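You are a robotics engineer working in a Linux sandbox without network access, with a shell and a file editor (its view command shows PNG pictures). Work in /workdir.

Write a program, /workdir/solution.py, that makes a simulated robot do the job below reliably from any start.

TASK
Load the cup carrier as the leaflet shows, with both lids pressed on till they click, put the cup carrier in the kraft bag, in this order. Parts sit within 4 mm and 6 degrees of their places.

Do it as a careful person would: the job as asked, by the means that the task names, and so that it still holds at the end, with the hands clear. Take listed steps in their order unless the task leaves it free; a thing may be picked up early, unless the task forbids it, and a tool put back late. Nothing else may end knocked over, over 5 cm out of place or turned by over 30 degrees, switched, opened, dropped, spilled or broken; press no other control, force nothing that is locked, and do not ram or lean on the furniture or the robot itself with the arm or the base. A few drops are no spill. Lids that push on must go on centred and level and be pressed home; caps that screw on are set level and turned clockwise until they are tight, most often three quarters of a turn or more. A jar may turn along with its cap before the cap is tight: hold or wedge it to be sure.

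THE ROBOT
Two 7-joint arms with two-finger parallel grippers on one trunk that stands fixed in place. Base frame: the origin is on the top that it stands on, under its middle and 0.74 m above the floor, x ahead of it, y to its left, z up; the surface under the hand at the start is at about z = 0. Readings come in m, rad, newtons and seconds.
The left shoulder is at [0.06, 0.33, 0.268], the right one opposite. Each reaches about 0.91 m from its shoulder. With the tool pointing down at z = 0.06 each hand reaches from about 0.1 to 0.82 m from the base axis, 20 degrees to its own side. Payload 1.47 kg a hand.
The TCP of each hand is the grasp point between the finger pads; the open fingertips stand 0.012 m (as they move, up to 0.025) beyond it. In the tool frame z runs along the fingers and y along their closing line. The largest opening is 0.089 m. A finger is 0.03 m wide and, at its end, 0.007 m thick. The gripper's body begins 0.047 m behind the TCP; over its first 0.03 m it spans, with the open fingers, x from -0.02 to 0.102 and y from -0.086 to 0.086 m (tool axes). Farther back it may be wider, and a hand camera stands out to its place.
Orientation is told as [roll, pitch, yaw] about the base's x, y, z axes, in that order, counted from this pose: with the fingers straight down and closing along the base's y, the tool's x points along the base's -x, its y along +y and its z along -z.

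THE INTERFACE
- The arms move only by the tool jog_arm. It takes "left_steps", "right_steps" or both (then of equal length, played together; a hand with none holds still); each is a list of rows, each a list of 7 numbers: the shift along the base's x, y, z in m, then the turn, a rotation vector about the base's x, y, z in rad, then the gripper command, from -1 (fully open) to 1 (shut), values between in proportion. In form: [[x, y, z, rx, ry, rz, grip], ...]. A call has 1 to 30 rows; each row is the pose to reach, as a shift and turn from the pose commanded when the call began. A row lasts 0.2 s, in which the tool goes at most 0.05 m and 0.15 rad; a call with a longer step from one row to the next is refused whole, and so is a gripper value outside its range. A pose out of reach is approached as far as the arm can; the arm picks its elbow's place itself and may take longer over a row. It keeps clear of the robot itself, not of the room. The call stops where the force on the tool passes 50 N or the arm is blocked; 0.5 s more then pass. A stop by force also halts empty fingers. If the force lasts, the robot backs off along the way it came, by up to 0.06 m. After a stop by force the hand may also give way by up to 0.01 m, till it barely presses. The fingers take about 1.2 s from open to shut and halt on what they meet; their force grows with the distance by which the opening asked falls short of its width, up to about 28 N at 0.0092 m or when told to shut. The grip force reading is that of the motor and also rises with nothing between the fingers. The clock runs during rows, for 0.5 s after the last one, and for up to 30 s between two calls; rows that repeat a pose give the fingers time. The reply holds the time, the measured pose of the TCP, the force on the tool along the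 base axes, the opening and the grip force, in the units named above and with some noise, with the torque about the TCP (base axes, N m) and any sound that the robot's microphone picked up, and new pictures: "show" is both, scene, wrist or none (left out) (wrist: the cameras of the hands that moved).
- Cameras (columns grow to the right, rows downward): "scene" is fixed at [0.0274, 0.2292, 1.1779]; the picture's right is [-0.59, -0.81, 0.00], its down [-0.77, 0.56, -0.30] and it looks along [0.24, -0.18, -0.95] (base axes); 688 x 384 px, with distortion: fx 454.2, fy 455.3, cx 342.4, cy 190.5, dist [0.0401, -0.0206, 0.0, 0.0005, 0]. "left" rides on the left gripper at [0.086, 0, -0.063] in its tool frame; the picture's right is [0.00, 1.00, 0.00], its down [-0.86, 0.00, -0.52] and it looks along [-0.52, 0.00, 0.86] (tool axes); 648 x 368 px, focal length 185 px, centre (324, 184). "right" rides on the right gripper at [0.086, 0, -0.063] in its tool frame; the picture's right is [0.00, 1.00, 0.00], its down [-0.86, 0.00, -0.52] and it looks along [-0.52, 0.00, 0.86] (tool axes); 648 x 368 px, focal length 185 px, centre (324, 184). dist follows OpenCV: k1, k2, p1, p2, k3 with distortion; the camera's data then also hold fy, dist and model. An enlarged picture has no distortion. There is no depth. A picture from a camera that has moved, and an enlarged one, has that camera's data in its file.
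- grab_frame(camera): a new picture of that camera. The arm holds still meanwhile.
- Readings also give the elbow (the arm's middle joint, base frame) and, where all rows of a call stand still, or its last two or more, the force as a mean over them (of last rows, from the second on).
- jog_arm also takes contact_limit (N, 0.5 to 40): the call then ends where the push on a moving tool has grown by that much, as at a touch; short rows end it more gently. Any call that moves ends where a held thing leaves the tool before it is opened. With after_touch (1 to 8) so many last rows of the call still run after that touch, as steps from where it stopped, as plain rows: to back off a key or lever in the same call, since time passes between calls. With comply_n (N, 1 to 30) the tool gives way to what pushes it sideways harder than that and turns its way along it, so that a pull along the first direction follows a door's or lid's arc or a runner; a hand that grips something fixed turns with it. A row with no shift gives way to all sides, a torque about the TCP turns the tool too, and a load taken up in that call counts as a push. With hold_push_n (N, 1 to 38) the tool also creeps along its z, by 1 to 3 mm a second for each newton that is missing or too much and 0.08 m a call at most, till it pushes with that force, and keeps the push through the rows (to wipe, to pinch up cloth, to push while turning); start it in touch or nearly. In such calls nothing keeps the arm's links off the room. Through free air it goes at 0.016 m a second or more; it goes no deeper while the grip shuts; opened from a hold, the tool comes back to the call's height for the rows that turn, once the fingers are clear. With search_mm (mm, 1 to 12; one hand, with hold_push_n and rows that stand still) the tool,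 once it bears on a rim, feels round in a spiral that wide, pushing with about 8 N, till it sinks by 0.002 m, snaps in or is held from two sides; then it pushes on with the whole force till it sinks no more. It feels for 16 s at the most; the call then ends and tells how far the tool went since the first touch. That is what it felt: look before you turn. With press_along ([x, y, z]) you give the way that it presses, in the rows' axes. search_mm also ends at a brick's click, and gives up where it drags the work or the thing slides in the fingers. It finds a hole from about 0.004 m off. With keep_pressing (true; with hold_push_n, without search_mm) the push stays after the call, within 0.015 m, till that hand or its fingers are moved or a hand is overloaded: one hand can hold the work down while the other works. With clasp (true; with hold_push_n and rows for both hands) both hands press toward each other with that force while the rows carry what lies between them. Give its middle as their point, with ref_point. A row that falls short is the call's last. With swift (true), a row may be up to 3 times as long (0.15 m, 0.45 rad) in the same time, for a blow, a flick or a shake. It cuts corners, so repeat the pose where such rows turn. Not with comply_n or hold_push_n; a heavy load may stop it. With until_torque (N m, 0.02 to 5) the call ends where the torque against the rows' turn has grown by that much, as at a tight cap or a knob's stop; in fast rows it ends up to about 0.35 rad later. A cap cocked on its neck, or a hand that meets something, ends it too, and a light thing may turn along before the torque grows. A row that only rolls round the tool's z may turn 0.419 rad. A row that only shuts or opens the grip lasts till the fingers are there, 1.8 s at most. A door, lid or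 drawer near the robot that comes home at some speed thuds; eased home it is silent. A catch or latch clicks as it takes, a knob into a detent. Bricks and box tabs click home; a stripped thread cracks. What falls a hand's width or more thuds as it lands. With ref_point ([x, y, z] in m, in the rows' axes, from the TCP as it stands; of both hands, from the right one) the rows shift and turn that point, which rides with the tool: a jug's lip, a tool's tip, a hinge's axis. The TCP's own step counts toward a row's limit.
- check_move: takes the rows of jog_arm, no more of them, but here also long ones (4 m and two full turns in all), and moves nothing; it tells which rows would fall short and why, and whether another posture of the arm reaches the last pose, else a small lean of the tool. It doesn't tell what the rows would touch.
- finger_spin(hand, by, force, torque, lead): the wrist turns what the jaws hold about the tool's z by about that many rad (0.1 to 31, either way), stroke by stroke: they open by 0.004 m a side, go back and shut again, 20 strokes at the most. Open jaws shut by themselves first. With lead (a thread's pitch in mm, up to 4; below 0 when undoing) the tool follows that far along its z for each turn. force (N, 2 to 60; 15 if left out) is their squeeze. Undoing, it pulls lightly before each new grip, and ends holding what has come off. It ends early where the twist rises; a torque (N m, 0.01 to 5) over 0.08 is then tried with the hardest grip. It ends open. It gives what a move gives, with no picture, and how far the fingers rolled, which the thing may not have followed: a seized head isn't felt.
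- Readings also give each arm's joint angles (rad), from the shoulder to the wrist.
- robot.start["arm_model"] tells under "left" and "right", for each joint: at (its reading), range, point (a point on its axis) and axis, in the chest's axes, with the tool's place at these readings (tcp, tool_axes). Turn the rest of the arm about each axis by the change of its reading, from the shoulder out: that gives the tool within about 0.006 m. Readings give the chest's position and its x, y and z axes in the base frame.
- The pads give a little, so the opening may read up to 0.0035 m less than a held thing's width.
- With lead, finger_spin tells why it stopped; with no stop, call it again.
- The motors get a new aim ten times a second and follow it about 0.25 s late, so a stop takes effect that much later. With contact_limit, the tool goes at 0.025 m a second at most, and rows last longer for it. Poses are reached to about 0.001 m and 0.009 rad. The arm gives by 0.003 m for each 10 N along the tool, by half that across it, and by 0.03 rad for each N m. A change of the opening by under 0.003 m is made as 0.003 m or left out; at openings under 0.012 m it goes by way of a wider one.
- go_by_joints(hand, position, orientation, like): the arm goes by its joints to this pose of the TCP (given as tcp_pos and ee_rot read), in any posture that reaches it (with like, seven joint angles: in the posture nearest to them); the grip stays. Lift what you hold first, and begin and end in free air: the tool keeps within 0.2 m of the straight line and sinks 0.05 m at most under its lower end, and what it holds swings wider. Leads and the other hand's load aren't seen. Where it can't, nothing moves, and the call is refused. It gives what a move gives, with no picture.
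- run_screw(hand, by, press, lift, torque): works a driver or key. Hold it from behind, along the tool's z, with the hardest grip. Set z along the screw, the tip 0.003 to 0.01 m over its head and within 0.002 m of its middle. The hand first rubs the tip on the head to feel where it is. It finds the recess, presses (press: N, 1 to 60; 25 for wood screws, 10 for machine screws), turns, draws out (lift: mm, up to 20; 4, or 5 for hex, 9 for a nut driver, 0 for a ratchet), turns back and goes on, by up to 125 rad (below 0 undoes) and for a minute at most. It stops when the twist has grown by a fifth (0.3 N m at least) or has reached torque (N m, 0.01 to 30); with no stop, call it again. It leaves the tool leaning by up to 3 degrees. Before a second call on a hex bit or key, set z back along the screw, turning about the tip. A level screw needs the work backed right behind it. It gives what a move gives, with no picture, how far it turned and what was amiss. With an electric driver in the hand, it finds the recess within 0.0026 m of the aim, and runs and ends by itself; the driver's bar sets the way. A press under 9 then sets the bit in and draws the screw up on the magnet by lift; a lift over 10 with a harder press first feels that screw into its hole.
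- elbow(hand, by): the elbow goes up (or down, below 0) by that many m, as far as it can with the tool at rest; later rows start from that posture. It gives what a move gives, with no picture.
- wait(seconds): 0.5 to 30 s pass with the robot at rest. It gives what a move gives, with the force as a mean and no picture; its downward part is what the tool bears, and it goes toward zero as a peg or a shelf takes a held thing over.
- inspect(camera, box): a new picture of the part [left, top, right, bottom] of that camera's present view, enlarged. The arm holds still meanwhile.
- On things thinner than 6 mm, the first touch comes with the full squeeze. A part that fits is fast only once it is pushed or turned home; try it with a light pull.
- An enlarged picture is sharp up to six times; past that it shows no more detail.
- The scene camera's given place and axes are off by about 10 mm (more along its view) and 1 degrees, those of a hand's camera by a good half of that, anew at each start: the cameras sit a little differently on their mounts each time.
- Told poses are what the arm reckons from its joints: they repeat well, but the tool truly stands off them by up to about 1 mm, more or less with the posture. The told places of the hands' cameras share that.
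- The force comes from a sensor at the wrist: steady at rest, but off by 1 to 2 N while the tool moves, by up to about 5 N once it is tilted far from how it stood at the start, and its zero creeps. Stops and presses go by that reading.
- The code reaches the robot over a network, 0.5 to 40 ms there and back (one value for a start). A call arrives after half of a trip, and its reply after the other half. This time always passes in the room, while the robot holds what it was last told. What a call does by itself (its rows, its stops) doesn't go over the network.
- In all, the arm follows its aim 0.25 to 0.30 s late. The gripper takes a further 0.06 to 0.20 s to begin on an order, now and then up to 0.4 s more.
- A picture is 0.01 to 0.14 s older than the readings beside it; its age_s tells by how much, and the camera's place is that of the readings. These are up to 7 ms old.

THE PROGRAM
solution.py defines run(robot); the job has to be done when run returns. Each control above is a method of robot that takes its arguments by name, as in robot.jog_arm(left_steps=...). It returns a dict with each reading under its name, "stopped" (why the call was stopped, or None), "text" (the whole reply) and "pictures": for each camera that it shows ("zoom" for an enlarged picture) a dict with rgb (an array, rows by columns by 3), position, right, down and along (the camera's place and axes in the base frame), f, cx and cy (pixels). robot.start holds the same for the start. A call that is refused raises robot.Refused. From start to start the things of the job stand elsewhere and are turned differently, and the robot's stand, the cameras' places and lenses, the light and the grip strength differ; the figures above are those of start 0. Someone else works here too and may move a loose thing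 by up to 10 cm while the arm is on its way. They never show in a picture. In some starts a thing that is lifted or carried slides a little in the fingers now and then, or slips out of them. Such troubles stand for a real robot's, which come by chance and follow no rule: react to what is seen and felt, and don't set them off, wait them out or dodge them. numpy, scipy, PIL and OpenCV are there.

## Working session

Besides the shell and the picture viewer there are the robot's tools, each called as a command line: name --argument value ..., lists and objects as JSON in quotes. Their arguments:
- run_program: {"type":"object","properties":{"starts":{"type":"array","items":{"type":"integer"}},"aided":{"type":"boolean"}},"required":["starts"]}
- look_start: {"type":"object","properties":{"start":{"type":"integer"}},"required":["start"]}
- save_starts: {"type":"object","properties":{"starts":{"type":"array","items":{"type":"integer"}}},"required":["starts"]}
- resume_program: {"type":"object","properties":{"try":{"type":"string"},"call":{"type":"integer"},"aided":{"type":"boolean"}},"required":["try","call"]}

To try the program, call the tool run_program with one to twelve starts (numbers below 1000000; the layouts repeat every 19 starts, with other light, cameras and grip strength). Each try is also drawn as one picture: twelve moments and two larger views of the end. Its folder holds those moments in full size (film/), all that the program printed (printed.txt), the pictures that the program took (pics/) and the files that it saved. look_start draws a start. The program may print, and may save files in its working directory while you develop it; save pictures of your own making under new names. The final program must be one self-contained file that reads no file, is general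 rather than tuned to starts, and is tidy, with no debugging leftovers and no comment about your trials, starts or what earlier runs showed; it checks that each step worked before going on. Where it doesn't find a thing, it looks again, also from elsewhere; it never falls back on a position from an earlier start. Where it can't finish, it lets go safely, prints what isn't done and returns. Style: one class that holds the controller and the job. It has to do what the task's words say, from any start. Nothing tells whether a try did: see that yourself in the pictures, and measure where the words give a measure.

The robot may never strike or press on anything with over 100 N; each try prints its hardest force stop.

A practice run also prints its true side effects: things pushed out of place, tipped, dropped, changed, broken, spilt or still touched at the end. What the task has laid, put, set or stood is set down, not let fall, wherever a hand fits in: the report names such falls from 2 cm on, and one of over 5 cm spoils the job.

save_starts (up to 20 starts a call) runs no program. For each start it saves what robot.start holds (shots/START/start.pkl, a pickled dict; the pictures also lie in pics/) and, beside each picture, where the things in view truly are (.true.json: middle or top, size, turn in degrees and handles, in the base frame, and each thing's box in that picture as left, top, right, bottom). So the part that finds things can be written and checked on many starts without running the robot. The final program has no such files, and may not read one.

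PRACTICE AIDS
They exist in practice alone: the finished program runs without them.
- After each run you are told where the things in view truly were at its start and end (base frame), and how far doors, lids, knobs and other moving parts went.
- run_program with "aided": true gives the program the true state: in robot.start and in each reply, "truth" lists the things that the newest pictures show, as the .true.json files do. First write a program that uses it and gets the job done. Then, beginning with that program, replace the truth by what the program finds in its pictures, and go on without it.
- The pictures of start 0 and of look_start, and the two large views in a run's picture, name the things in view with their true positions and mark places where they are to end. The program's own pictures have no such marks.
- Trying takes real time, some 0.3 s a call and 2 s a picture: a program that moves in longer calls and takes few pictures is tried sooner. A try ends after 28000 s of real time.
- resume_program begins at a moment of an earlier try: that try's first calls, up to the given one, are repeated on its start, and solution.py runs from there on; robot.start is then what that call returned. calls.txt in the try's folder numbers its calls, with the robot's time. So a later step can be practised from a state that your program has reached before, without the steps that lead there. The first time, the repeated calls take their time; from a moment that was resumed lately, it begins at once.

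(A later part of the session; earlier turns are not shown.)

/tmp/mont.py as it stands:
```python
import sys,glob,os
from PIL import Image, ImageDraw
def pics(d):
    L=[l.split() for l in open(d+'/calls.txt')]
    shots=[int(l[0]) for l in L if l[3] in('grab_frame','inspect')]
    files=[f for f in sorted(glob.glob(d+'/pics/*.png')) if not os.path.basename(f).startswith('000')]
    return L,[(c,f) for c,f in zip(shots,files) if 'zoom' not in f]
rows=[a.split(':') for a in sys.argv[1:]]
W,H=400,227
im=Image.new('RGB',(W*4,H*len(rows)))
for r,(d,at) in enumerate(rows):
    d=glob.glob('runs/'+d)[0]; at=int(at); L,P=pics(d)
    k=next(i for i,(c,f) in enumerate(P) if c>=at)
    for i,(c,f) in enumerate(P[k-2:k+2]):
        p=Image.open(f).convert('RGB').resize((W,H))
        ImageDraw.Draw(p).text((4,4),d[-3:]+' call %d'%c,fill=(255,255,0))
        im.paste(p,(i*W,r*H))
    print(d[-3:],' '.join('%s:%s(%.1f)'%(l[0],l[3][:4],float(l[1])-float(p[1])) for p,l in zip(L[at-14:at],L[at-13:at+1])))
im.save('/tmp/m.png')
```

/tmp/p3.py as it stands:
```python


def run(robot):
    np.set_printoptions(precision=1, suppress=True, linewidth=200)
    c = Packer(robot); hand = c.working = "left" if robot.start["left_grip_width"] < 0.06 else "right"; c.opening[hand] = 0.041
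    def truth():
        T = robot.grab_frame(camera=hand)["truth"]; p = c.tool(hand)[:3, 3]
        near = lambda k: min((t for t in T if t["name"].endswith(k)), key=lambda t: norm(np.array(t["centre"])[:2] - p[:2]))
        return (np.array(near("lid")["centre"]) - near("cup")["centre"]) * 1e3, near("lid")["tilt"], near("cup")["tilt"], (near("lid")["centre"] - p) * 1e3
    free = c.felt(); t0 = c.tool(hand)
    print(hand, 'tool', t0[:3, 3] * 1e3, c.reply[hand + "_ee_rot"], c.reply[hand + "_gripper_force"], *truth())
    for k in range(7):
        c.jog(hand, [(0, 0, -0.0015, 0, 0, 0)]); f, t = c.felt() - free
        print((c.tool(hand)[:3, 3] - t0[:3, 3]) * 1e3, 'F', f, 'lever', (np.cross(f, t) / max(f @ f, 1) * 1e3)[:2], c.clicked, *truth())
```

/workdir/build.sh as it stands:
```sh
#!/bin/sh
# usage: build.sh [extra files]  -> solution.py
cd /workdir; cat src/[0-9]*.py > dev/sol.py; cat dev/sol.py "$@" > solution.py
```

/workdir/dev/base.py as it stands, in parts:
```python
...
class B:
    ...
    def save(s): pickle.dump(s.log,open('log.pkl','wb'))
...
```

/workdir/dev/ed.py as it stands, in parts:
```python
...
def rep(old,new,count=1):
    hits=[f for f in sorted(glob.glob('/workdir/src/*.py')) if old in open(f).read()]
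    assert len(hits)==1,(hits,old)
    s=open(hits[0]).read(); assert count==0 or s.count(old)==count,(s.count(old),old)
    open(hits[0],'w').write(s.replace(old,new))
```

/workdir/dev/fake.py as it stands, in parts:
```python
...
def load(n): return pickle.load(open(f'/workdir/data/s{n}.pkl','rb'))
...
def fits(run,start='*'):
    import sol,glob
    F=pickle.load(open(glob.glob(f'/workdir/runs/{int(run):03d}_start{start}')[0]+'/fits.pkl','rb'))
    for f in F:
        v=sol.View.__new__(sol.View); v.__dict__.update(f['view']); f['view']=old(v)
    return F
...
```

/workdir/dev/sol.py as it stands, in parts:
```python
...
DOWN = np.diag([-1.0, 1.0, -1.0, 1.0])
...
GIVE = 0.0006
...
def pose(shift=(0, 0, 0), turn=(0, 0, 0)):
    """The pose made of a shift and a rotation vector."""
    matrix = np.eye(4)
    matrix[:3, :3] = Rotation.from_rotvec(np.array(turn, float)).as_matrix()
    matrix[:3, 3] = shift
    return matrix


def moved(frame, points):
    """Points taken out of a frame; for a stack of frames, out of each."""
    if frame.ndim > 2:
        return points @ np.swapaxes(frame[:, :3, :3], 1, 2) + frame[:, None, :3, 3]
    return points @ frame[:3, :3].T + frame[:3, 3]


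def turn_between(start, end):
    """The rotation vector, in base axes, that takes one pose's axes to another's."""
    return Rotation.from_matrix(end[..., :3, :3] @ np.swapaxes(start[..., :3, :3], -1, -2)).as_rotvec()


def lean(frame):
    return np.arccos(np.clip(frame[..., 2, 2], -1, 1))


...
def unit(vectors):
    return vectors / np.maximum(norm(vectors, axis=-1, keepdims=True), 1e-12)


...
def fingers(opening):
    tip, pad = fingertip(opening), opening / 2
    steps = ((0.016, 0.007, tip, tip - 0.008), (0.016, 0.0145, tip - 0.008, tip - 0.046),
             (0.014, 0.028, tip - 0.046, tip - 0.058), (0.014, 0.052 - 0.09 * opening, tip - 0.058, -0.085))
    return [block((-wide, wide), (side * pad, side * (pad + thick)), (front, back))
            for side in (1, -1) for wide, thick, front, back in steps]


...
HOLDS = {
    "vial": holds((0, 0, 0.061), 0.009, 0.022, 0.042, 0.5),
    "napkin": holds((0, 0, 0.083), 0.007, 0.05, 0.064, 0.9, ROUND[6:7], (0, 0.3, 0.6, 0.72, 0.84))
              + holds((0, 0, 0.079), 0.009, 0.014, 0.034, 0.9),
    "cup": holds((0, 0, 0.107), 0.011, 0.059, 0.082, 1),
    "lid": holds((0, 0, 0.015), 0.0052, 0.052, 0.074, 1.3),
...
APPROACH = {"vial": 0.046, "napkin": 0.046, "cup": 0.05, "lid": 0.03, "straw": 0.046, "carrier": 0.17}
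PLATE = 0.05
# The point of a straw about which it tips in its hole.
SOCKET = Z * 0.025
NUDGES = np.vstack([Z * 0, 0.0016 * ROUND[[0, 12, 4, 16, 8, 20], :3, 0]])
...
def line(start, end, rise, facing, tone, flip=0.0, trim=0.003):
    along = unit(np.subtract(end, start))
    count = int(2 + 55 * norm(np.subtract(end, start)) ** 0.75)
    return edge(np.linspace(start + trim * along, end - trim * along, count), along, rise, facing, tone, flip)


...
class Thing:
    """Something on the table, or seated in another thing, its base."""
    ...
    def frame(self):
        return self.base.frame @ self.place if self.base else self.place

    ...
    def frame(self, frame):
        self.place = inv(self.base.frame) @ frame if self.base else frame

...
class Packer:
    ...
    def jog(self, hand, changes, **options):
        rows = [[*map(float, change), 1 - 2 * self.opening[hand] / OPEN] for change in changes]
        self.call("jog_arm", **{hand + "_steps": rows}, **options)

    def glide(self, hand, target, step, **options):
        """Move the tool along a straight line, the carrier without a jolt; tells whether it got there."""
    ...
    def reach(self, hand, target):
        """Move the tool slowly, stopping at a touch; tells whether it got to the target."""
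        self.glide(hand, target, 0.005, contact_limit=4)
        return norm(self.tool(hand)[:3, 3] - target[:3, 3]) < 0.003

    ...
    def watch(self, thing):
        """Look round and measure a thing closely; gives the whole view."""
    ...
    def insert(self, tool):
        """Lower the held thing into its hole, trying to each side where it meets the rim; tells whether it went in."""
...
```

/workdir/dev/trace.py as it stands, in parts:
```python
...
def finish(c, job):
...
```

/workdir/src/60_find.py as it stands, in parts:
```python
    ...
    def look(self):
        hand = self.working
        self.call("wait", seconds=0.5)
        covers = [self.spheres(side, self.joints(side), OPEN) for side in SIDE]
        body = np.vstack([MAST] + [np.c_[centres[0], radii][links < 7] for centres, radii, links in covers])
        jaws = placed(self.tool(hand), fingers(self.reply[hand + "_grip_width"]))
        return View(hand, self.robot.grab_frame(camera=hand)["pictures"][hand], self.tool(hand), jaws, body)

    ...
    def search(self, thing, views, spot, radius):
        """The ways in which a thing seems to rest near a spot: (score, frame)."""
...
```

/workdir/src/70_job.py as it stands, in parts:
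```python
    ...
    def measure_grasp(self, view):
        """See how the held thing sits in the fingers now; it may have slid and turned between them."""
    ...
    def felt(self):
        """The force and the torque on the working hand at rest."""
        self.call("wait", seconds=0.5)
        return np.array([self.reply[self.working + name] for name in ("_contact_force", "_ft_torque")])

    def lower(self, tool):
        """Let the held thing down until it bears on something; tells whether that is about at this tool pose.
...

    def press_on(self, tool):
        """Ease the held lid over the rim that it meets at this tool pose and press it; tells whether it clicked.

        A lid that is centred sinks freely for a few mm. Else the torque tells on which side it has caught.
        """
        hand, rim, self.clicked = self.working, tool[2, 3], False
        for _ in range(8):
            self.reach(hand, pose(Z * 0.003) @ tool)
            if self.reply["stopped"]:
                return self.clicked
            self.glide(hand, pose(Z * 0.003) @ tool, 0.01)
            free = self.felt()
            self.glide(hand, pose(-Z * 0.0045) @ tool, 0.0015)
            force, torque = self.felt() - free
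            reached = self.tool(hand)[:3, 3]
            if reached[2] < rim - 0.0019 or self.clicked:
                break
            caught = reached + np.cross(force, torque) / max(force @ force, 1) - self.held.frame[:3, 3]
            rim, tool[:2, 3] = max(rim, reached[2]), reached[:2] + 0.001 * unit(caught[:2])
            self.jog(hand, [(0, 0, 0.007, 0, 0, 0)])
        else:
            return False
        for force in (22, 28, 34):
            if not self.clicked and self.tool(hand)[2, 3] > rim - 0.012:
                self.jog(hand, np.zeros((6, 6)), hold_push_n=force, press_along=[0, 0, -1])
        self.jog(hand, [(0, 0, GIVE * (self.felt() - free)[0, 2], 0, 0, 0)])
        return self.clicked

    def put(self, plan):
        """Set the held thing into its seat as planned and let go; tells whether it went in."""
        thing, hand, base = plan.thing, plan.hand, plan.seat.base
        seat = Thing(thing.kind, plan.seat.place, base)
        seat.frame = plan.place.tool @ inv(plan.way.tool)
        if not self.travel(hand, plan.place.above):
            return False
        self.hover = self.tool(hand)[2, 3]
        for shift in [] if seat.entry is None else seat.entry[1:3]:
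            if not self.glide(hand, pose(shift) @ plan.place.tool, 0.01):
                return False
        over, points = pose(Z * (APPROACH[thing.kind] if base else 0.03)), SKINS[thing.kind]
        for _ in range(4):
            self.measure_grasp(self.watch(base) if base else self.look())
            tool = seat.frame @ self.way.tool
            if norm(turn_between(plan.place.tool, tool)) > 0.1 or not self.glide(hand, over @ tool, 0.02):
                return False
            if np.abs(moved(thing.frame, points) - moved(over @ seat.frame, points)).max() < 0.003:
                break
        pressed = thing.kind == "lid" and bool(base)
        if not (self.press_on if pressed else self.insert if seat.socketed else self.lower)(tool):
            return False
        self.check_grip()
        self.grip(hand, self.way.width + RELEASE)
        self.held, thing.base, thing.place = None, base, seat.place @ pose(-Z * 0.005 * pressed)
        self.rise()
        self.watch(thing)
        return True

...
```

resume_program --try "093_start191" --call 248 --aided true

```text
start 191: the program ran to its end; ended at 367 s after 23 calls; force stops 0; side effects: sip lid is still touched; picture: runs/094_start191/film.png
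truly, at the start (base frame, m): cup carrier middle [0.315, -0.249, 0.089], turned -103.0 degrees; black tea cup middle [0.352, -0.047, 0.058], turned 69.0 degrees; syrup vial middle [0.094, 0.166, 0.035], turned -49.0 degrees; green tea cup middle [0.244, 0.286, 0.058], turned -59.0 degrees; syrup vial middle [0.365, 0.191, 0.035], turned -105.0 degrees; paper-wrapped straw middle [0.423, 0.115, 0.08], turned -84.0 degrees; paper-wrapped straw middle [0.373, 0.109, 0.08], turned -84.0 degrees; napkin bundle middle [0.298, 0.101, 0.05], turned -174.0 degrees; sip lid middle [0.075, -0.171, 0.01], turned 110.0 degrees; sip lid middle [0.24, -0.079, 0.01], turned 123.0 degrees; kraft bag middle [0.259, -0.51, 0.075]; straw stand middle [0.348, 0.107, 0.02], turned -174.0 degrees
truly, at the end (base frame, m): cup carrier middle [0.315, -0.249, 0.089], turned -103.0 degrees; black tea cup middle [0.311, -0.195, 0.069], turned 10.0 degrees; syrup vial middle [0.34, -0.305, 0.047], turned -32.0 degrees; green tea cup middle [0.287, -0.296, 0.069], turned 167.0 degrees; syrup vial middle [0.363, -0.21, 0.047], turned -118.0 degrees; paper-wrapped straw middle [0.423, 0.115, 0.08], turned -84.0 degrees; paper-wrapped straw middle [0.373, 0.109, 0.08], turned -84.0 degrees; napkin bundle middle [0.353, -0.257, 0.057], turned 77.0 degrees; sip lid middle [0.075, -0.171, 0.01], turned 110.0 degrees; sip lid middle [0.287, -0.296, 0.137], turned 57.0 degrees; kraft bag middle [0.259, -0.51, 0.075]; leaflet middle [0.557, -0.169, 0.133], turned -82.0 degrees; straw stand middle [0.348, 0.107, 0.02], turned -174.0 degrees
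left tool [-269.9  446.7  500.1] [0.004, 0.002, 0.88] 0.1 [-236.   24.  -59.] 0 0 [ 344.9 -617.7 -490.1]
[-0.1  0.  -1.2] F [-0.1 -0.1  0. ] lever [-2.  2.] False [-236.   24.  -59.] 0 0 [ 345.  -617.7 -488.9]
[-0.1  0.3 -2.8] F [-0.1 -0.2  0.1] lever [-5.  4.] False [-236.   24.  -59.] 0 0 [ 345.  -618.  -487.3]
[-0.4  0.1 -4. ] F [-0.1 -0.2  0.1] lever [-2.  3.] False [-236.   24.  -59.] 0 0 [ 345.3 -617.8 -486.1]
[-0.4  0.  -6.4] F [-0.3 -0.4  0.1] lever [-5. 11.] False [-236.   24.  -59.] 0 0 [ 345.3 -617.7 -483.7]
[-0.4  0.2 -7.3] F [-0.2 -0.2  0.3] lever [-2.  8.] False [-236.   24.  -59.] 0 0 [ 345.3 -617.9 -482.8]
[-0.4  0.1 -9.3] F [-0.2 -0.1  0.4] lever [8. 8.] False [-236.   24.  -59.] 0 0 [ 345.3 -617.8 -480.8]
[ -0.5   0.  -10.3] F [-0.1 -0.6  0.3] lever [ 3. 24.] False [-236.   24.  -59.] 0 0 [ 345.4 -617.7 -479.8]
```

resume_program --try "093_start191" --call 340 --aided true

```text
start 191: the program ran to its end; ended at 473 s after 23 calls; force stops 0; side effects: iced tea is still touched; picture: runs/095_start191/film.png
truly, at the start (base frame, m): cup carrier middle [0.315, -0.249, 0.089], turned -103.0 degrees; black tea cup middle [0.352, -0.047, 0.058], turned 69.0 degrees; syrup vial middle [0.094, 0.166, 0.035], turned -49.0 degrees; green tea cup middle [0.244, 0.286, 0.058], turned -59.0 degrees; syrup vial middle [0.365, 0.191, 0.035], turned -105.0 degrees; paper-wrapped straw middle [0.423, 0.115, 0.08], turned -84.0 degrees; paper-wrapped straw middle [0.373, 0.109, 0.08], turned -84.0 degrees; napkin bundle middle [0.298, 0.101, 0.05], turned -174.0 degrees; sip lid middle [0.075, -0.171, 0.01], turned 110.0 degrees; sip lid middle [0.24, -0.079, 0.01], turned 123.0 degrees; kraft bag middle [0.259, -0.51, 0.075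]; straw stand middle [0.348, 0.107, 0.02], turned -174.0 degrees
truly, at the end (base frame, m): cup carrier middle [0.316, -0.249, 0.088], turned -103.0 degrees; black tea cup middle [0.311, -0.196, 0.069], turned 10.0 degrees; syrup vial middle [0.341, -0.305, 0.047], turned -31.0 degrees; green tea cup middle [0.289, -0.295, 0.069], turned 165.0 degrees; syrup vial middle [0.364, -0.21, 0.047], turned -118.0 degrees; paper-wrapped straw middle [0.423, 0.115, 0.08], turned -84.0 degrees; napkin bundle middle [0.354, -0.257, 0.057], turned 77.0 degrees; sip lid middle [0.075, -0.171, 0.01], turned 110.0 degrees; sip lid middle [0.311, -0.196, 0.132], turned 86.0 degrees; kraft bag middle [0.259, -0.51, 0.075]; leaflet middle [0.557, -0.169, 0.133], turned -82.0 degrees; straw stand middle [0.348, 0.107, 0.02], turned -174.0 degrees
left tool [ 288.4 -292.2  161.3] [0.0, 0.182, 1.606] 0.1 [ 22. 100.  63.] 0 0 [ 22.6  97.2 -29.3]
[ 0.  -0.1 -0.9] F [-0.1 -0.2  0.3] lever [2. 5.] False [ 22. 100.  63.] 0 0 [ 22.6  97.3 -28.4]
[ 0.1 -0.2 -2.7] F [ 0.1 -0.2  0.4] lever [-8. 14.] False [ 22. 100.  63.] 0 0 [ 22.5  97.4 -26.6]
[ 0.  -0.2 -3.7] F [-0.2 -0.1  0. ] lever [ 1. -2.] False [ 22. 100.  63.] 0 0 [ 22.6  97.4 -25.6]
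[ 0.1 -0.3 -5.9] F [-0.1  0.   0.2] lever [ 2. -6.] False [ 22. 100.  63.] 0 0 [ 22.5  97.5 -23.4]
[ 0.1 -0.1 -6.9] F [-0.3 -0.3  0.2] lever [4. 4.] False [ 22. 100.  63.] 0 0 [ 22.5  97.3 -22.4]
[ 0.2 -0.3 -8. ] F [-0.1  0.   2.3] lever [-4.3  8.3] False [ 22. 100.  63.] 0 0 [ 22.4  97.5 -21.3]
[ 0.2 -0.4 -8. ] F [-0.4  0.4  3.9] lever [-0.5 12. ] False [22. 99. 63.] 0 0 [ 22.4  96.6 -21.3]
```

```bash
cd /workdir && sed -i 's/robot.start\["left_grip_width"\] < 0.06/robot.start["left_gripper_force"] > 5/' /tmp/p3.py /tmp/p2.py && ./build.sh /tmp/p3.py && python - <<'E'
import sys; sys.argv=['x']
exec(open('/tmp/mont.py').read().split('rows=')[0])
d='runs/093_start191'
L=[l.split() for l in open(d+'/calls.txt')]
shots=[int(l[0]) for l in L if l[3] in('grab_frame','inspect')]
files=[f for f in sorted(glob.glob(d+'/pics/*.png')) if not os.path.basename(f).startswith('000')]
P=dict(zip(shots,files))
cs=[243,244,335,336,390,391,469,470]
im=Image.new('RGB',(1600,800))
for i,c in enumerate(cs):
    if c in P:
        p=Image.open(P[c]).convert('RGB'); p.thumbnail((400,400)); ImageDraw.Draw(p).text((4,4),str(c),fill=(255,255,0)); im.paste(p,((i%4)*400,(i//4)*400))
im.save('/tmp/m.png'); print([c for c in P if 460<c<480])
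E
```

```text
[461, 464, 465, 468, 469, 472, 473, 474]
```

resume_program --try "093_start191" --call 248 --aided true

```text
start 191: the program ran to its end; ended at 367 s after 23 calls; force stops 0; side effects: sip lid is still touched; picture: runs/096_start191/film.png
truly, at the start (base frame, m): cup carrier middle [0.315, -0.249, 0.089], turned -103.0 degrees; black tea cup middle [0.352, -0.047, 0.058], turned 69.0 degrees; syrup vial middle [0.094, 0.166, 0.035], turned -49.0 degrees; green tea cup middle [0.244, 0.286, 0.058], turned -59.0 degrees; syrup vial middle [0.365, 0.191, 0.035], turned -105.0 degrees; paper-wrapped straw middle [0.423, 0.115, 0.08], turned -84.0 degrees; paper-wrapped straw middle [0.373, 0.109, 0.08], turned -84.0 degrees; napkin bundle middle [0.298, 0.101, 0.05], turned -174.0 degrees; sip lid middle [0.075, -0.171, 0.01], turned 110.0 degrees; sip lid middle [0.24, -0.079, 0.01], turned 123.0 degrees; kraft bag middle [0.259, -0.51, 0.075]; straw stand middle [0.348, 0.107, 0.02], turned -174.0 degrees
truly, at the end (base frame, m): cup carrier middle [0.316, -0.249, 0.088], turned -103.0 degrees; black tea cup middle [0.311, -0.195, 0.069], turned 10.0 degrees; syrup vial middle [0.341, -0.305, 0.047], turned -32.0 degrees; green tea cup middle [0.288, -0.296, 0.069], turned 167.0 degrees; syrup vial middle [0.363, -0.21, 0.047], turned -118.0 degrees; paper-wrapped straw middle [0.423, 0.115, 0.08], turned -84.0 degrees; paper-wrapped straw middle [0.373, 0.109, 0.08], turned -84.0 degrees; napkin bundle middle [0.353, -0.257, 0.057], turned 77.0 degrees; sip lid middle [0.075, -0.171, 0.01], turned 110.0 degrees; sip lid middle [0.289, -0.296, 0.133], turned 57.0 degrees; kraft bag middle [0.259, -0.51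, 0.075]; leaflet middle [0.557, -0.169, 0.133], turned -82.0 degrees; straw stand middle [0.348, 0.107, 0.02], turned -174.0 degrees
right tool [ 286.5 -296.3  161.5] [-0.002, 0.007, -2.325] 25.7 [ 0.  0. 68.] 0 0 [  0.5   0.3 -24.5]
[ 0.   0.1 -0.9] F [0.  0.3 0. ] lever [ 0. -0.] False [ 0.  0. 67.] 0 0 [  0.5   0.2 -24.6]
[ 0.1  0.  -1.8] F [ 0.2 -0.1 -0.1] lever [ 3. -2.] False [ 0.  0. 66.] 0 0 [  0.4   0.3 -24.7]
[ 0.2  0.1 -3.8] F [ 0.3 -0.2  1.1] lever [-41.   16.4] False [ 0.  0. 64.] 0 0 [  0.3   0.2 -24.7]
[ 0.3  0.1 -3.8] F [0.  0.  2.7] lever [-33.3  -7.4] False [ 0.  0. 64.] 0 0 [  0.2   0.2 -24.7]
[ 0.8  0.1 -3.8] F [-1.2 -0.1  6.7] lever [-18.8  -4.3] False [ 1.  0. 64.] 0 0 [  0.7   0.2 -24.7]
[ 1.   0.4 -3.9] F [-0.8 -0.8  8.2] lever [-19.3   0.1] False [ 0.  0. 64.] 0 0 [  0.5  -0.1 -24.6]
[ 1.6  0.  -3.9] F [-1.7  0.4 11.7] lever [-15.9   0. ] False [ 1.  0. 64.] 0 0 [  0.9   0.3 -24.6]
```

View /tmp/m.png

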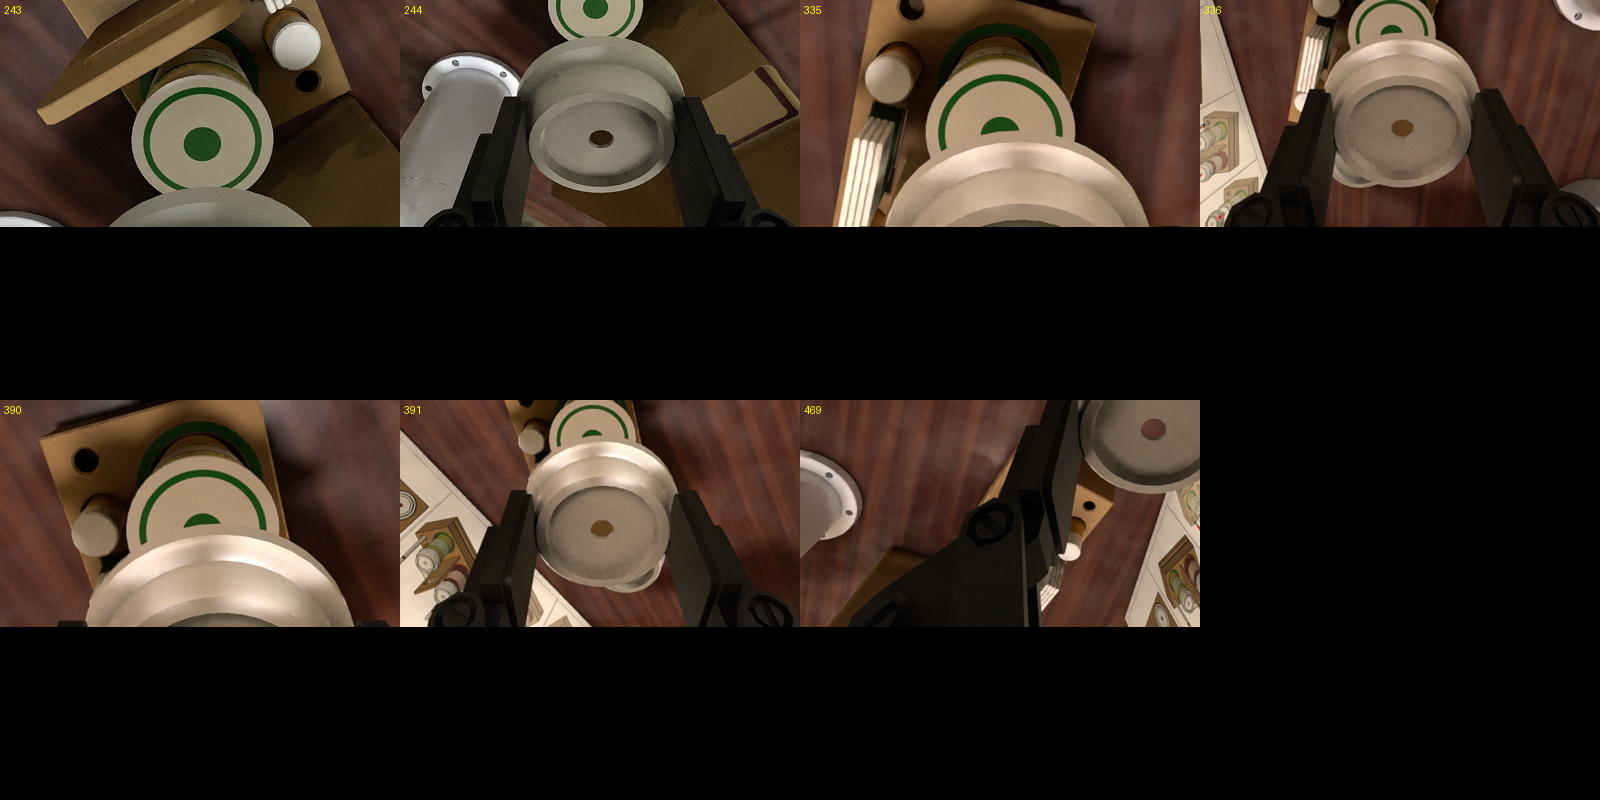

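```bash
cd /workdir && grep -n "STANDING\|SEATED\|GRIPPED\|PROPPED" src/12_edges.py src/10_things.py | head; sed -n '/def watch/,/def find_again/p' src/60_find.py | head -90; python - <<'E'
import glob,re,numpy as np
R=[]
num=lambda s:[float(x) for x in re.search(r'err \[([^\]]*)\]',s).group(1).split()]
for f in sorted(glob.glob('runs/0[5-8]*_*/trace.txt')):
    L=open(f).read().split('\n')
    for i,l in enumerate(L):
        if 'PUT lid cup' in l:
            cup=lid=None
            for m in L[i+1:i+14]:
                if 'zoom cup' in m and 'err' in m: cup=num(m)
                if 'HELD lid' in m and 'err' in m: lid=num(m)
                if 'jog_arm' in m or 'NOT IN' in m or 'MISSING' in m: break
            if cup and lid and np.abs(cup+lid).max()<8: R.append(cup+lid)
R=np.array(R); np.set_printoptions(precision=2,suppress=True)
q=lambda a:np.percentile(a,[0,2,10,50,90,98,100])
print(len(R)); print('cup z',q(R[:,2]),R[:,2].std()); print('lid z',q(R[:,5]),R[:,5].std()); print('diff ',q(R[:,2]-R[:,5]),(R[:,2]-R[:,5]).std()); print('lateral',q(np.hypot(*(R[:,:2]-R[:,3:5]).T)))
E
```

```text
src/12_edges.py:161:STANDING = np.array([0.005, 0.005, 1e-6, 1e-6, 1e-6, 0.05])
src/12_edges.py:163:SEATED = np.array([0.002, 0.002, 0.001, 0.025, 0.025, 0.01])
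src/12_edges.py:164:PROPPED = np.array([0.005, 0.005, 0.005, 0.1, 0.1, 0.05])
src/12_edges.py:165:GRIPPED = np.array([0.0015, 0.00015, 0.0015, 0.002, 0.03, 0.002])
    def watch(self, thing):
        """Look round and measure a thing closely; gives the whole view."""
        places = {other: other.place for other in self.things}
        view = self.look_round(thing)
        if thing.kind == "bag":
            return view
        before, points = thing.frame, thing.points
        close = self.close_up(view, points[points[:, 2] < 0.06] if thing.kind == "carrier" else points)
        if not self.confirm(thing, [close], 0.004, NEARBY):
            raise Missing(thing)
        if np.array_equal(thing.frame, before):
            # The close-up shows too little of it, and earlier ones were finer than the whole view.
            for other, place in places.items():
                other.place = place
        elif not thing.socketed:
            # Its height is known, so a seeming change of height is the camera's error along the line of sight.
            camera = self.camera(view)
            sight = points.mean(0) - camera[:3, 3]
            error = sight * (thing.frame[2, 3] - before[2, 3]) / min(sight[2], -0.03)
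            thing.frame = pose(-error) @ thing.frame
            if abs(before[2, 3]) < 0.001:
                self.mounts[view.hand][:3] -= 0.4 * np.clip(error @ camera[:3, :3], -0.002, 0.002)
        return view

    def check_load(self, thing, views):
        """See that the parts that go along with a thing are still in their places."""
        missing = [part for part in self.things if part.base is thing and not self.confirm(part, views, 0.004)]
        if missing:
            raise Missing(*missing)

    def check_holders(self, part, views):
        """See that the carrier and the stand have stayed, or what is in them could be taken for a lost part."""
        for holder in self.all("carrier") + self.all("stand"):
            if part.kind in FALLEN and not holder.base and holder is not self.held:
                with holder.imagined(holder.frame):
                    stayed = self.confirm(holder, views, 0.006)
                if not stayed:
                    raise Missing(holder, part)

    def search(self, thing, views, spot, radius):
        """The ways in which a thing seems to rest near a spot: (score, frame)."""
        everything, self.things = self.things, [other for other in self.things if not other.rests_on(thing)]
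        flat, propped = FALLEN.get(thing.kind, ([], []))
        low, high = spot - radius, spot + radius
        found = self.find(thing.kind, views, low, high, [np.eye(4)] + flat)
        if propped and radius < 0.2:
            found += [(score - 0.05, frame)
                      for score, frame in self.find(thing.kind, views, low, high, propped, PROPPED)]
        self.things = everything
        return found

    def find_again(self, thing):
143
cup z [-0.4  -0.03  0.7   1.1   1.4   1.62  1.8 ] 0.36510462052780784
lid z [-0.5  -0.12  0.1   0.7   1.4   1.8   2.1 ] 0.49698194223445863
diff  [-1.3  -0.82 -0.2   0.3   0.8   1.02  1.1 ] 0.4449113505342629
lateral [0.   0.14 0.29 0.71 1.22 1.61 2.24]
```

```bash
cd /workdir && python - <<'E'
import glob,os,json,numpy as np,cv2
def P(d):
    L=[l.split() for l in open(d+'/calls.txt')]
    shots=[int(l[0]) for l in L if l[3] in('grab_frame','inspect')]
    files=[f for f in sorted(glob.glob(d+'/pics/*.png')) if not os.path.basename(f).startswith('000')]
    return dict(zip(shots,files))
ims=[]
for d,cs in (('runs/093_start191',[242,297,334,389,444,472]),('runs/080_start181',[240,295,321]),('runs/081_start181',[273,304]),('runs/080_start186',[])):
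    p=P(d)
    for c in cs:
        im=cv2.imread(p[c])[165:290,254:394]; im=cv2.resize(im,None,fx=2.8,fy=2.8,interpolation=cv2.INTER_CUBIC)
        for y in range(0,350,28): cv2.line(im,(186,y),(206,y),(0,255,255),1)
        cv2.putText(im,'%s %d %s'%(d[5:8]+'/'+d[-3:],c,p[c].split('_')[-1][:1]),(4,16),0,0.55,(0,255,0),1); ims.append(im)
while len(ims)%4: ims.append(ims[0]*0)
cv2.imwrite('/tmp/m.png',np.vstack([np.hstack(ims[i:i+4]) for i in range(0,len(ims),4)]))
E
```

```text
(no output)
```

View /tmp/m.png

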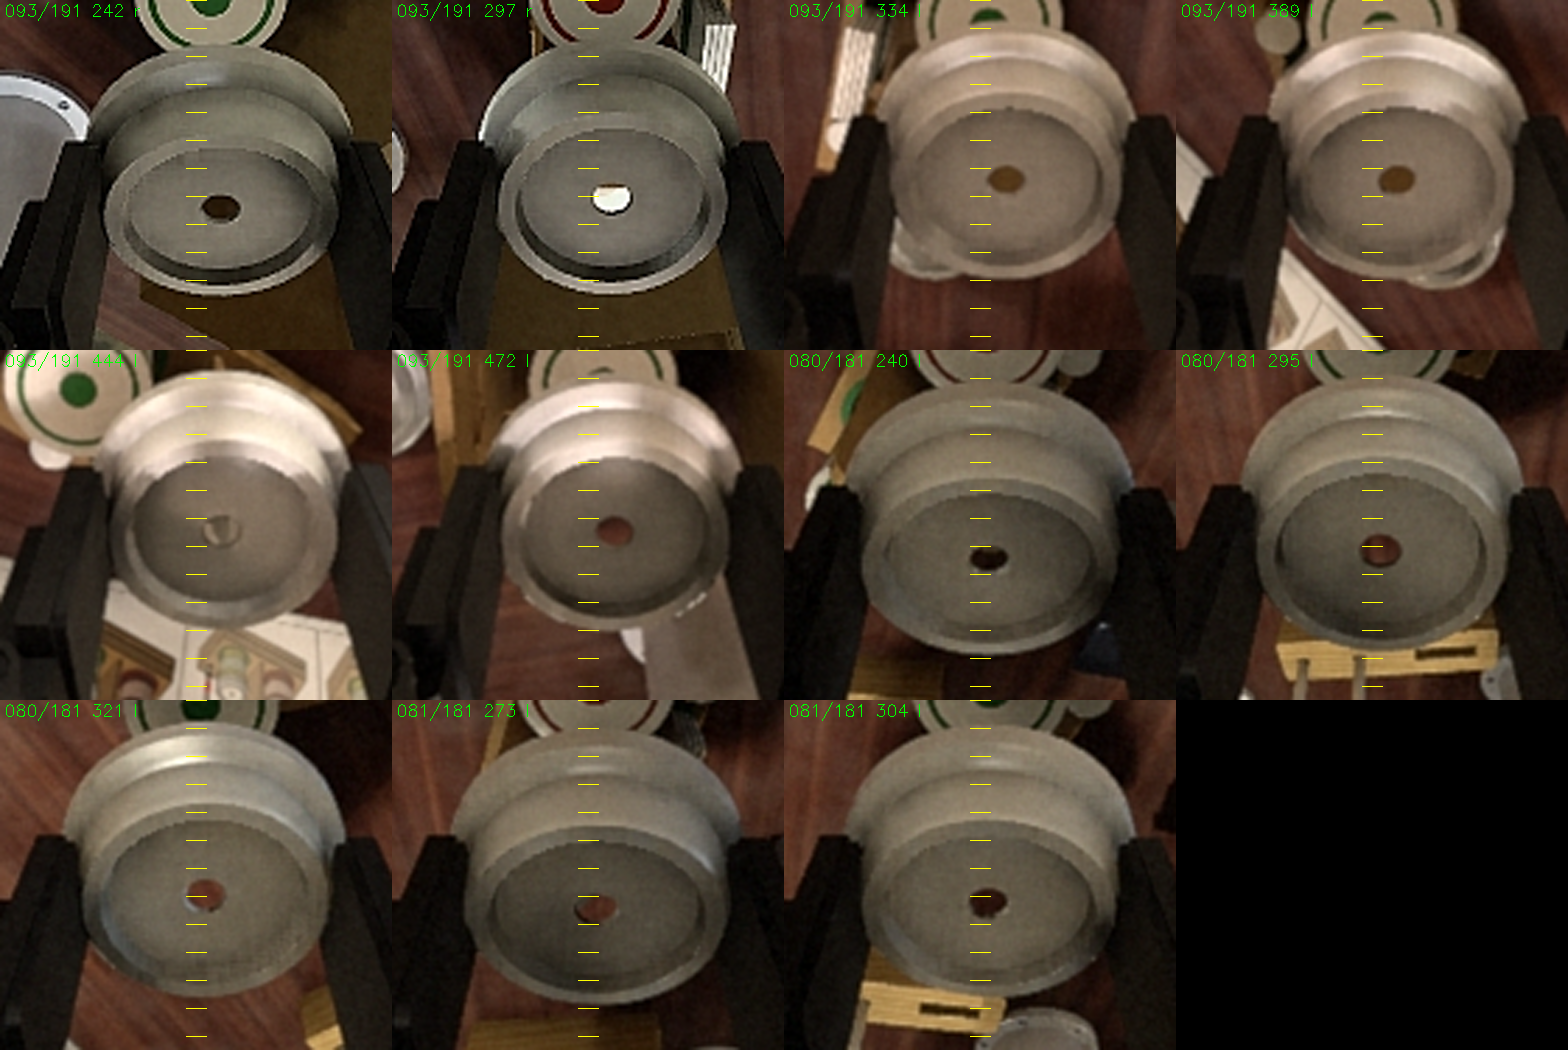

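```bash
cd /workdir && python - <<'E'
import glob,pickle,sys,numpy as np
sys.path.insert(0,'dev'); import sol
from sol import *
print('nominal lid middle - tool', (0.01-HOLDS['lid'][0].tool[2,3])*1e3)
R=[]
for d in sorted(glob.glob('runs/0[678]*_start*/fits.pkl')):
    try: F=pickle.load(open(d,'rb'))
    except Exception as e: continue
    for i,f in enumerate(F):
        if f['kind']=='lid' and 'gripped' in f and i and F[i-1]['kind']=='cup':
            tool=f['view']['tool']; c=moved(f['after'],Z*0.01)
            T=[t for t in f['truth'] if t['name']=='sip lid']; C=[t for t in f['truth'] if t['name'].endswith('tea cup')]
            if not T or not C or lean(tool@DOWN)>0.05: continue
            t=min(T,key=lambda t:norm(c-t['centre']))
            cup=F[i-1]['after']; top=moved(cup,Z*0.115)
            R.append(((c[2]-tool[2,3])*1e3,(t['centre'][2]-tool[2,3])*1e3,top[2]*1e3,(top[2]+0.01-c[2]+tool[2,3])*1e3))
            if '081_start181' in d: print(d,np.round(R[-1],1))
R=np.array(R); q=lambda a:np.percentile(a,[0,5,25,50,75,95,100]).round(1)
print(len(R)); 
for k,n in enumerate(['believed lid-tool','true lid-tool','believed cup top','rim tool z']): print(n,q(R[:,k]))
E
```

```text
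nominal lid middle - tool -21.952085289085037
runs/081_start181/fits.pkl [-20.5 -21.6 127.7 158.2]
runs/081_start181/fits.pkl [-21.7 -22.5 127.9 159.6]
91
believed lid-tool [-25.2 -23.8 -21.9 -21.4 -21.1 -20.5 -20.4]
true lid-tool [-26.6 -25.2 -22.4 -22.1 -21.8 -21.4 -21.1]
believed cup top [115.3 126.5 127.2 127.6 127.7 128.  128.3]
rim tool z [147.7 157.8 158.5 158.8 159.2 161.3 162.6]
```

```bash
cd /workdir && cp -r src /tmp/src_run093 && cat dev/ed.py && python - <<'E'
import sys; sys.path.insert(0,'dev')
from ed import rep
old=open('src/70_job.py').read()
a=old.index('    def press_on(self, tool):'); b=old.index('    def put(self, plan):')
rep(old[a:b],'''    def ease_on(self, seat):
        """Ease the held lid over the rim of its cup; tells whether it has sunk in, as a centred one does for a few mm.

        Where it seems not to, it may have slid in the fingers. Else the torque tells on which side it has caught.
        """
        hand, lid, aim, first = self.working, self.held, seat.frame, self.tool(self.working)

        def height():
            return lid.frame[2, 3] + 0.03 * lean(inv(aim) @ lid.frame)

        for _ in range(6):
            tool = aim @ self.way.tool
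            if norm(turn_between(first, tool)) > 0.1 or not self.reach(hand, pose(Z * 0.003) @ tool):
                break
            self.glide(hand, pose(Z * 0.003) @ tool, 0.01)
            free = self.felt()
            self.glide(hand, pose(-Z * 0.0045) @ tool, 0.0015)
            force, torque = self.felt() - free
            if height() > aim[2, 3] - SUNK:
                self.measure_grasp(self.look())
            if height() < aim[2, 3] - SUNK or self.clicked:
                return True
            caught = self.tool(hand)[:3, 3] + np.cross(force, torque) / max(force @ force, 1) - lid.frame[:3, 3]
            aim[:3, 3] = *(lid.frame[:2, 3] + 0.001 * unit(caught[:2])), max(aim[2, 3], height())
            self.jog(hand, [(0, 0, 0.008, 0, 0, 0)])
        return self.clicked

    def press_on(self, seat):
        """Press the held lid on its cup, harder if need be, and take the force off again; tells whether it clicked."""
        hand, free, self.clicked = self.working, self.felt(), False
        if not self.ease_on(seat):
            return False
        for force in (22, 28, 34):
            if not self.clicked and (self.tool(hand) @ inv(self.way.tool))[2, 3] > seat.frame[2, 3] - 0.012:
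                self.jog(hand, np.zeros((6, 6)), hold_push_n=force, press_along=[0, 0, -1])
        self.jog(hand, [(0, 0, GIVE * (self.felt() - free)[0, 2], 0, 0, 0)])
        return self.clicked

''')
rep('''        if not (self.press_on if pressed else self.insert if seat.socketed else self.lower)(tool):
''','''        if not (self.press_on(seat) if pressed else self.insert(tool) if seat.socketed else self.lower(tool)):
''')
rep('''PLATE = 0.05
''','''PLATE = 0.05
SUNK = 0.0016
''')
E
sed -n '/def look(/,/def watch/p' src/60_find.py | head -120
```

```text
import glob
def rep(old,new,count=1):
    hits=[f for f in sorted(glob.glob('/workdir/src/*.py')) if old in open(f).read()]
    assert len(hits)==1,(hits,old)
    s=open(hits[0]).read(); assert count==0 or s.count(old)==count,(s.count(old),old)
    open(hits[0],'w').write(s.replace(old,new))
    def look(self):
        hand = self.working
        self.call("wait", seconds=0.5)
        covers = [self.spheres(side, self.joints(side), OPEN) for side in SIDE]
        body = np.vstack([MAST] + [np.c_[centres[0], radii][links < 7] for centres, radii, links in covers])
        jaws = placed(self.tool(hand), fingers(self.reply[hand + "_grip_width"]))
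        return View(hand, self.robot.grab_frame(camera=hand)["pictures"][hand], self.tool(hand), jaws, body)

    def close_up(self, view, points, border=10):
        """An enlarged picture of these points from where a view was just taken."""
        pixels, _ = self.project(view, points)
        low, high = np.clip([pixels.min(0) - border, pixels.max(0) + border], 0, view.size)
        half = np.maximum((high - low) / 2, view.size / 10)
        middle = np.clip((low + high) / 2, half, view.size - half)
        box = np.r_[middle - half, middle + half].astype(int).tolist()
        picture = self.robot.inspect(camera=view.hand, box=box)["pictures"]["zoom"]
        return View(view.hand, picture, view.tool, view.jaws, view.body)

    def sweep(self, hand, spot, detail=None):
        """Views from all round a spot on the table, and if some points are given close-ups of them too."""
        self.use(hand)
        postures, views = [], []
        for k in range(5):
            stance = pose(Z * 0.34, Y * 0.25 * (k % 3 - 1)) @ DOWN
            if self.held:
                aside = 0.2 if self.holds("carrier") else 0.05
                stance = pose((0, aside, headroom(self.held.kind, np.eye(4)))) @ self.way.tool
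            posture = self.plain_posture(hand, pose((*spot, 0), Z * (0.4 * np.pi * k + 3 * spot[1])) @ stance)
            if posture is not None and self.transit_gap(hand, posture[None])[0] > 0:
                postures.append(posture)
        for posture in sorted(postures, key=lambda posture: posture[6], reverse=bool(self.joints(hand)[6] > 0)):
            if self.travel(hand, posture):
                views.append(self.look())
                if detail is not None:
                    views.append(self.close_up(views[-1], detail))
        return views

    def survey(self):
        """Calibrate both cameras and find all things, looking from more spots until none is missing or in doubt."""
        views, near = [], np.array([-0.15, -0.75])
        for hand, spots in SPOTS.items():
            own = self.sweep(hand, spots[0]) + self.sweep(hand, spots[1])
            if self.calibrate(hand, own) < 40:
                raise Unfinished(f"the {hand} camera shows too little to be calibrated")
            views += own
        self.things = [Thing("leaflet", frame) for _, frame in self.find("leaflet", views, near, (0.8, 0.9))[:1]]
        for more, sure in (([("left", 2), ("left", 3)], 0.42),
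                           ([("left", 4), ("right", 3), ("right", 2), ("right", 4)], SURE)):
            views += [view for hand, number in more for view in self.sweep(hand, SPOTS[hand][number])]
            self.things = []
            for kind, count in COUNTS.items():
                found = self.find(kind, views, near, (0.8 if kind == "leaflet" else 0.62, 0.85))
                for score, frame in found:
                    apart = all(spacing(frame, other.frame) > 0.02 for other in self.all(kind))
                    if apart and len(self.all(kind)) < count and score > sure:
                        self.things.append(Thing(kind, frame))
            missing = [kind for kind, count in COUNTS.items() if len(self.all(kind)) < count]
            if not missing:
                break
        else:
            raise Unfinished("these are not to be seen: " + ", ".join(missing))
        stand = self.all("stand")[0]
        stocks = [[Thing(kind, turn @ pose(place), stand) for kind, place in STOCK] for turn in ROUND[::12]]
        self.things += max(stocks, key=lambda stock: sum(self.fit(thing, views, 0.004, SEATED) for thing in stock))
        for _ in range(2):
            for hand in SIDE:
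                self.refine_mount(hand, views)
            for thing in self.things:
                self.locate(thing, views, 0.004)
        for cup, colour in zip(sorted(self.all("cup"), key=lambda cup: self.redness(cup, views)), ("green", "red")):
            cup.colour = colour
        self.ground = Delaunay(np.vstack([thing.points[:, :2] for thing in self.things if thing.kind != "leaflet"]))

    def confirm(self, thing, views, reach, leeway=STANDING):
        """Fit a thing to views if they agree with it; tells False where they should show it and do not."""
        before, shown = thing.place, self.shown(thing, views)
        if self.locate(thing, views, reach, leeway) > SURE - 0.08 * (thing.kind == "bag"):
            return True
        thing.place = before
        return shown < 0.25 or thing in self.vouched

    def look_round(self, thing):
        """A view from where the hand stands; raises Missing unless all on the table near a thing is still in place."""
        view, missing = self.look(), []
        for other in self.things:
            loose = not (other.base or other.kind == "leaflet" or other is self.held)
            if loose and spacing(other.frame, thing.frame) <= 0.3:
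                place = other.place
                if not self.confirm(other, [view], 0.006):
                    missing.append(other)
                if not thing.rests_on(other) or other.kind == "bag" and other is not thing:
                    other.place = place
        if missing:
            raise Missing(*missing)
        return view

    def watch(self, thing):
```

```bash
cd /workdir && python - <<'E'
import sys; sys.path.insert(0,'dev')
from ed import rep
rep('''            if norm(turn_between(first, tool)) > 0.1 or not self.reach(hand, pose(Z * 0.003) @ tool):
                break
''','''            if norm(turn_between(first, tool)) > 0.1:
                break
            self.reach(hand, pose(Z * 0.003) @ tool)
            if self.reply["stopped"]:
                break
''')
E
cat > /tmp/x7.py <<'E'


class Eased(Traced):
    rng = np.random.default_rng(5)

    def truth(s):
        T = s.robot.grab_frame(camera=s.working)["truth"]; p = s.tool(s.working)[:3, 3]
        near = lambda k: min((t for t in T if t["name"].endswith(k)), key=lambda t: norm(np.array(t["centre"])[:2] - p[:2]))
        return round((near("lid")["centre"][2] - near("cup")["centre"][2]) * 1e3), near("lid")["tilt"]

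    def ease_on(s, seat):
        hand = s.working; out = []
        for r, dz in ((2, 0), (0, 2.4), (3, 0), (1.5, 2.4), (0, 4)):
            a = s.rng.uniform(0, 6.3); n = s.robot.n
            off = Thing('lid', None, seat.base); off.frame = pose(np.array([r * np.cos(a), r * np.sin(a), 0]) * 1e-3) @ seat.frame
            s.way.tool = pose(-Z * dz * 1e-3) @ s.way.tool
            ok = super().ease_on(off)
            out.append('r%s dz%s %s %d calls %s' % (r, dz, 'ok' if ok else 'FAIL', s.robot.n - n, s.truth()))
            if s.clicked: print(*out, 'clicked', sep=' | '); return True
            s.glide(hand, pose(Z * 0.08) @ s.tool(hand), 0.01)
            s.measure_grasp(s.watch(seat.base))
            s.glide(hand, pose(Z * 0.03) @ seat.frame @ s.way.tool, 0.02)
        print(*out, sep=' | ')
        return super().ease_on(seat)


def run(robot):
    c = Eased(robot); finish(c, c.work)
E
./build.sh dev/trace.py /tmp/x7.py
```

```text
(no output)
```

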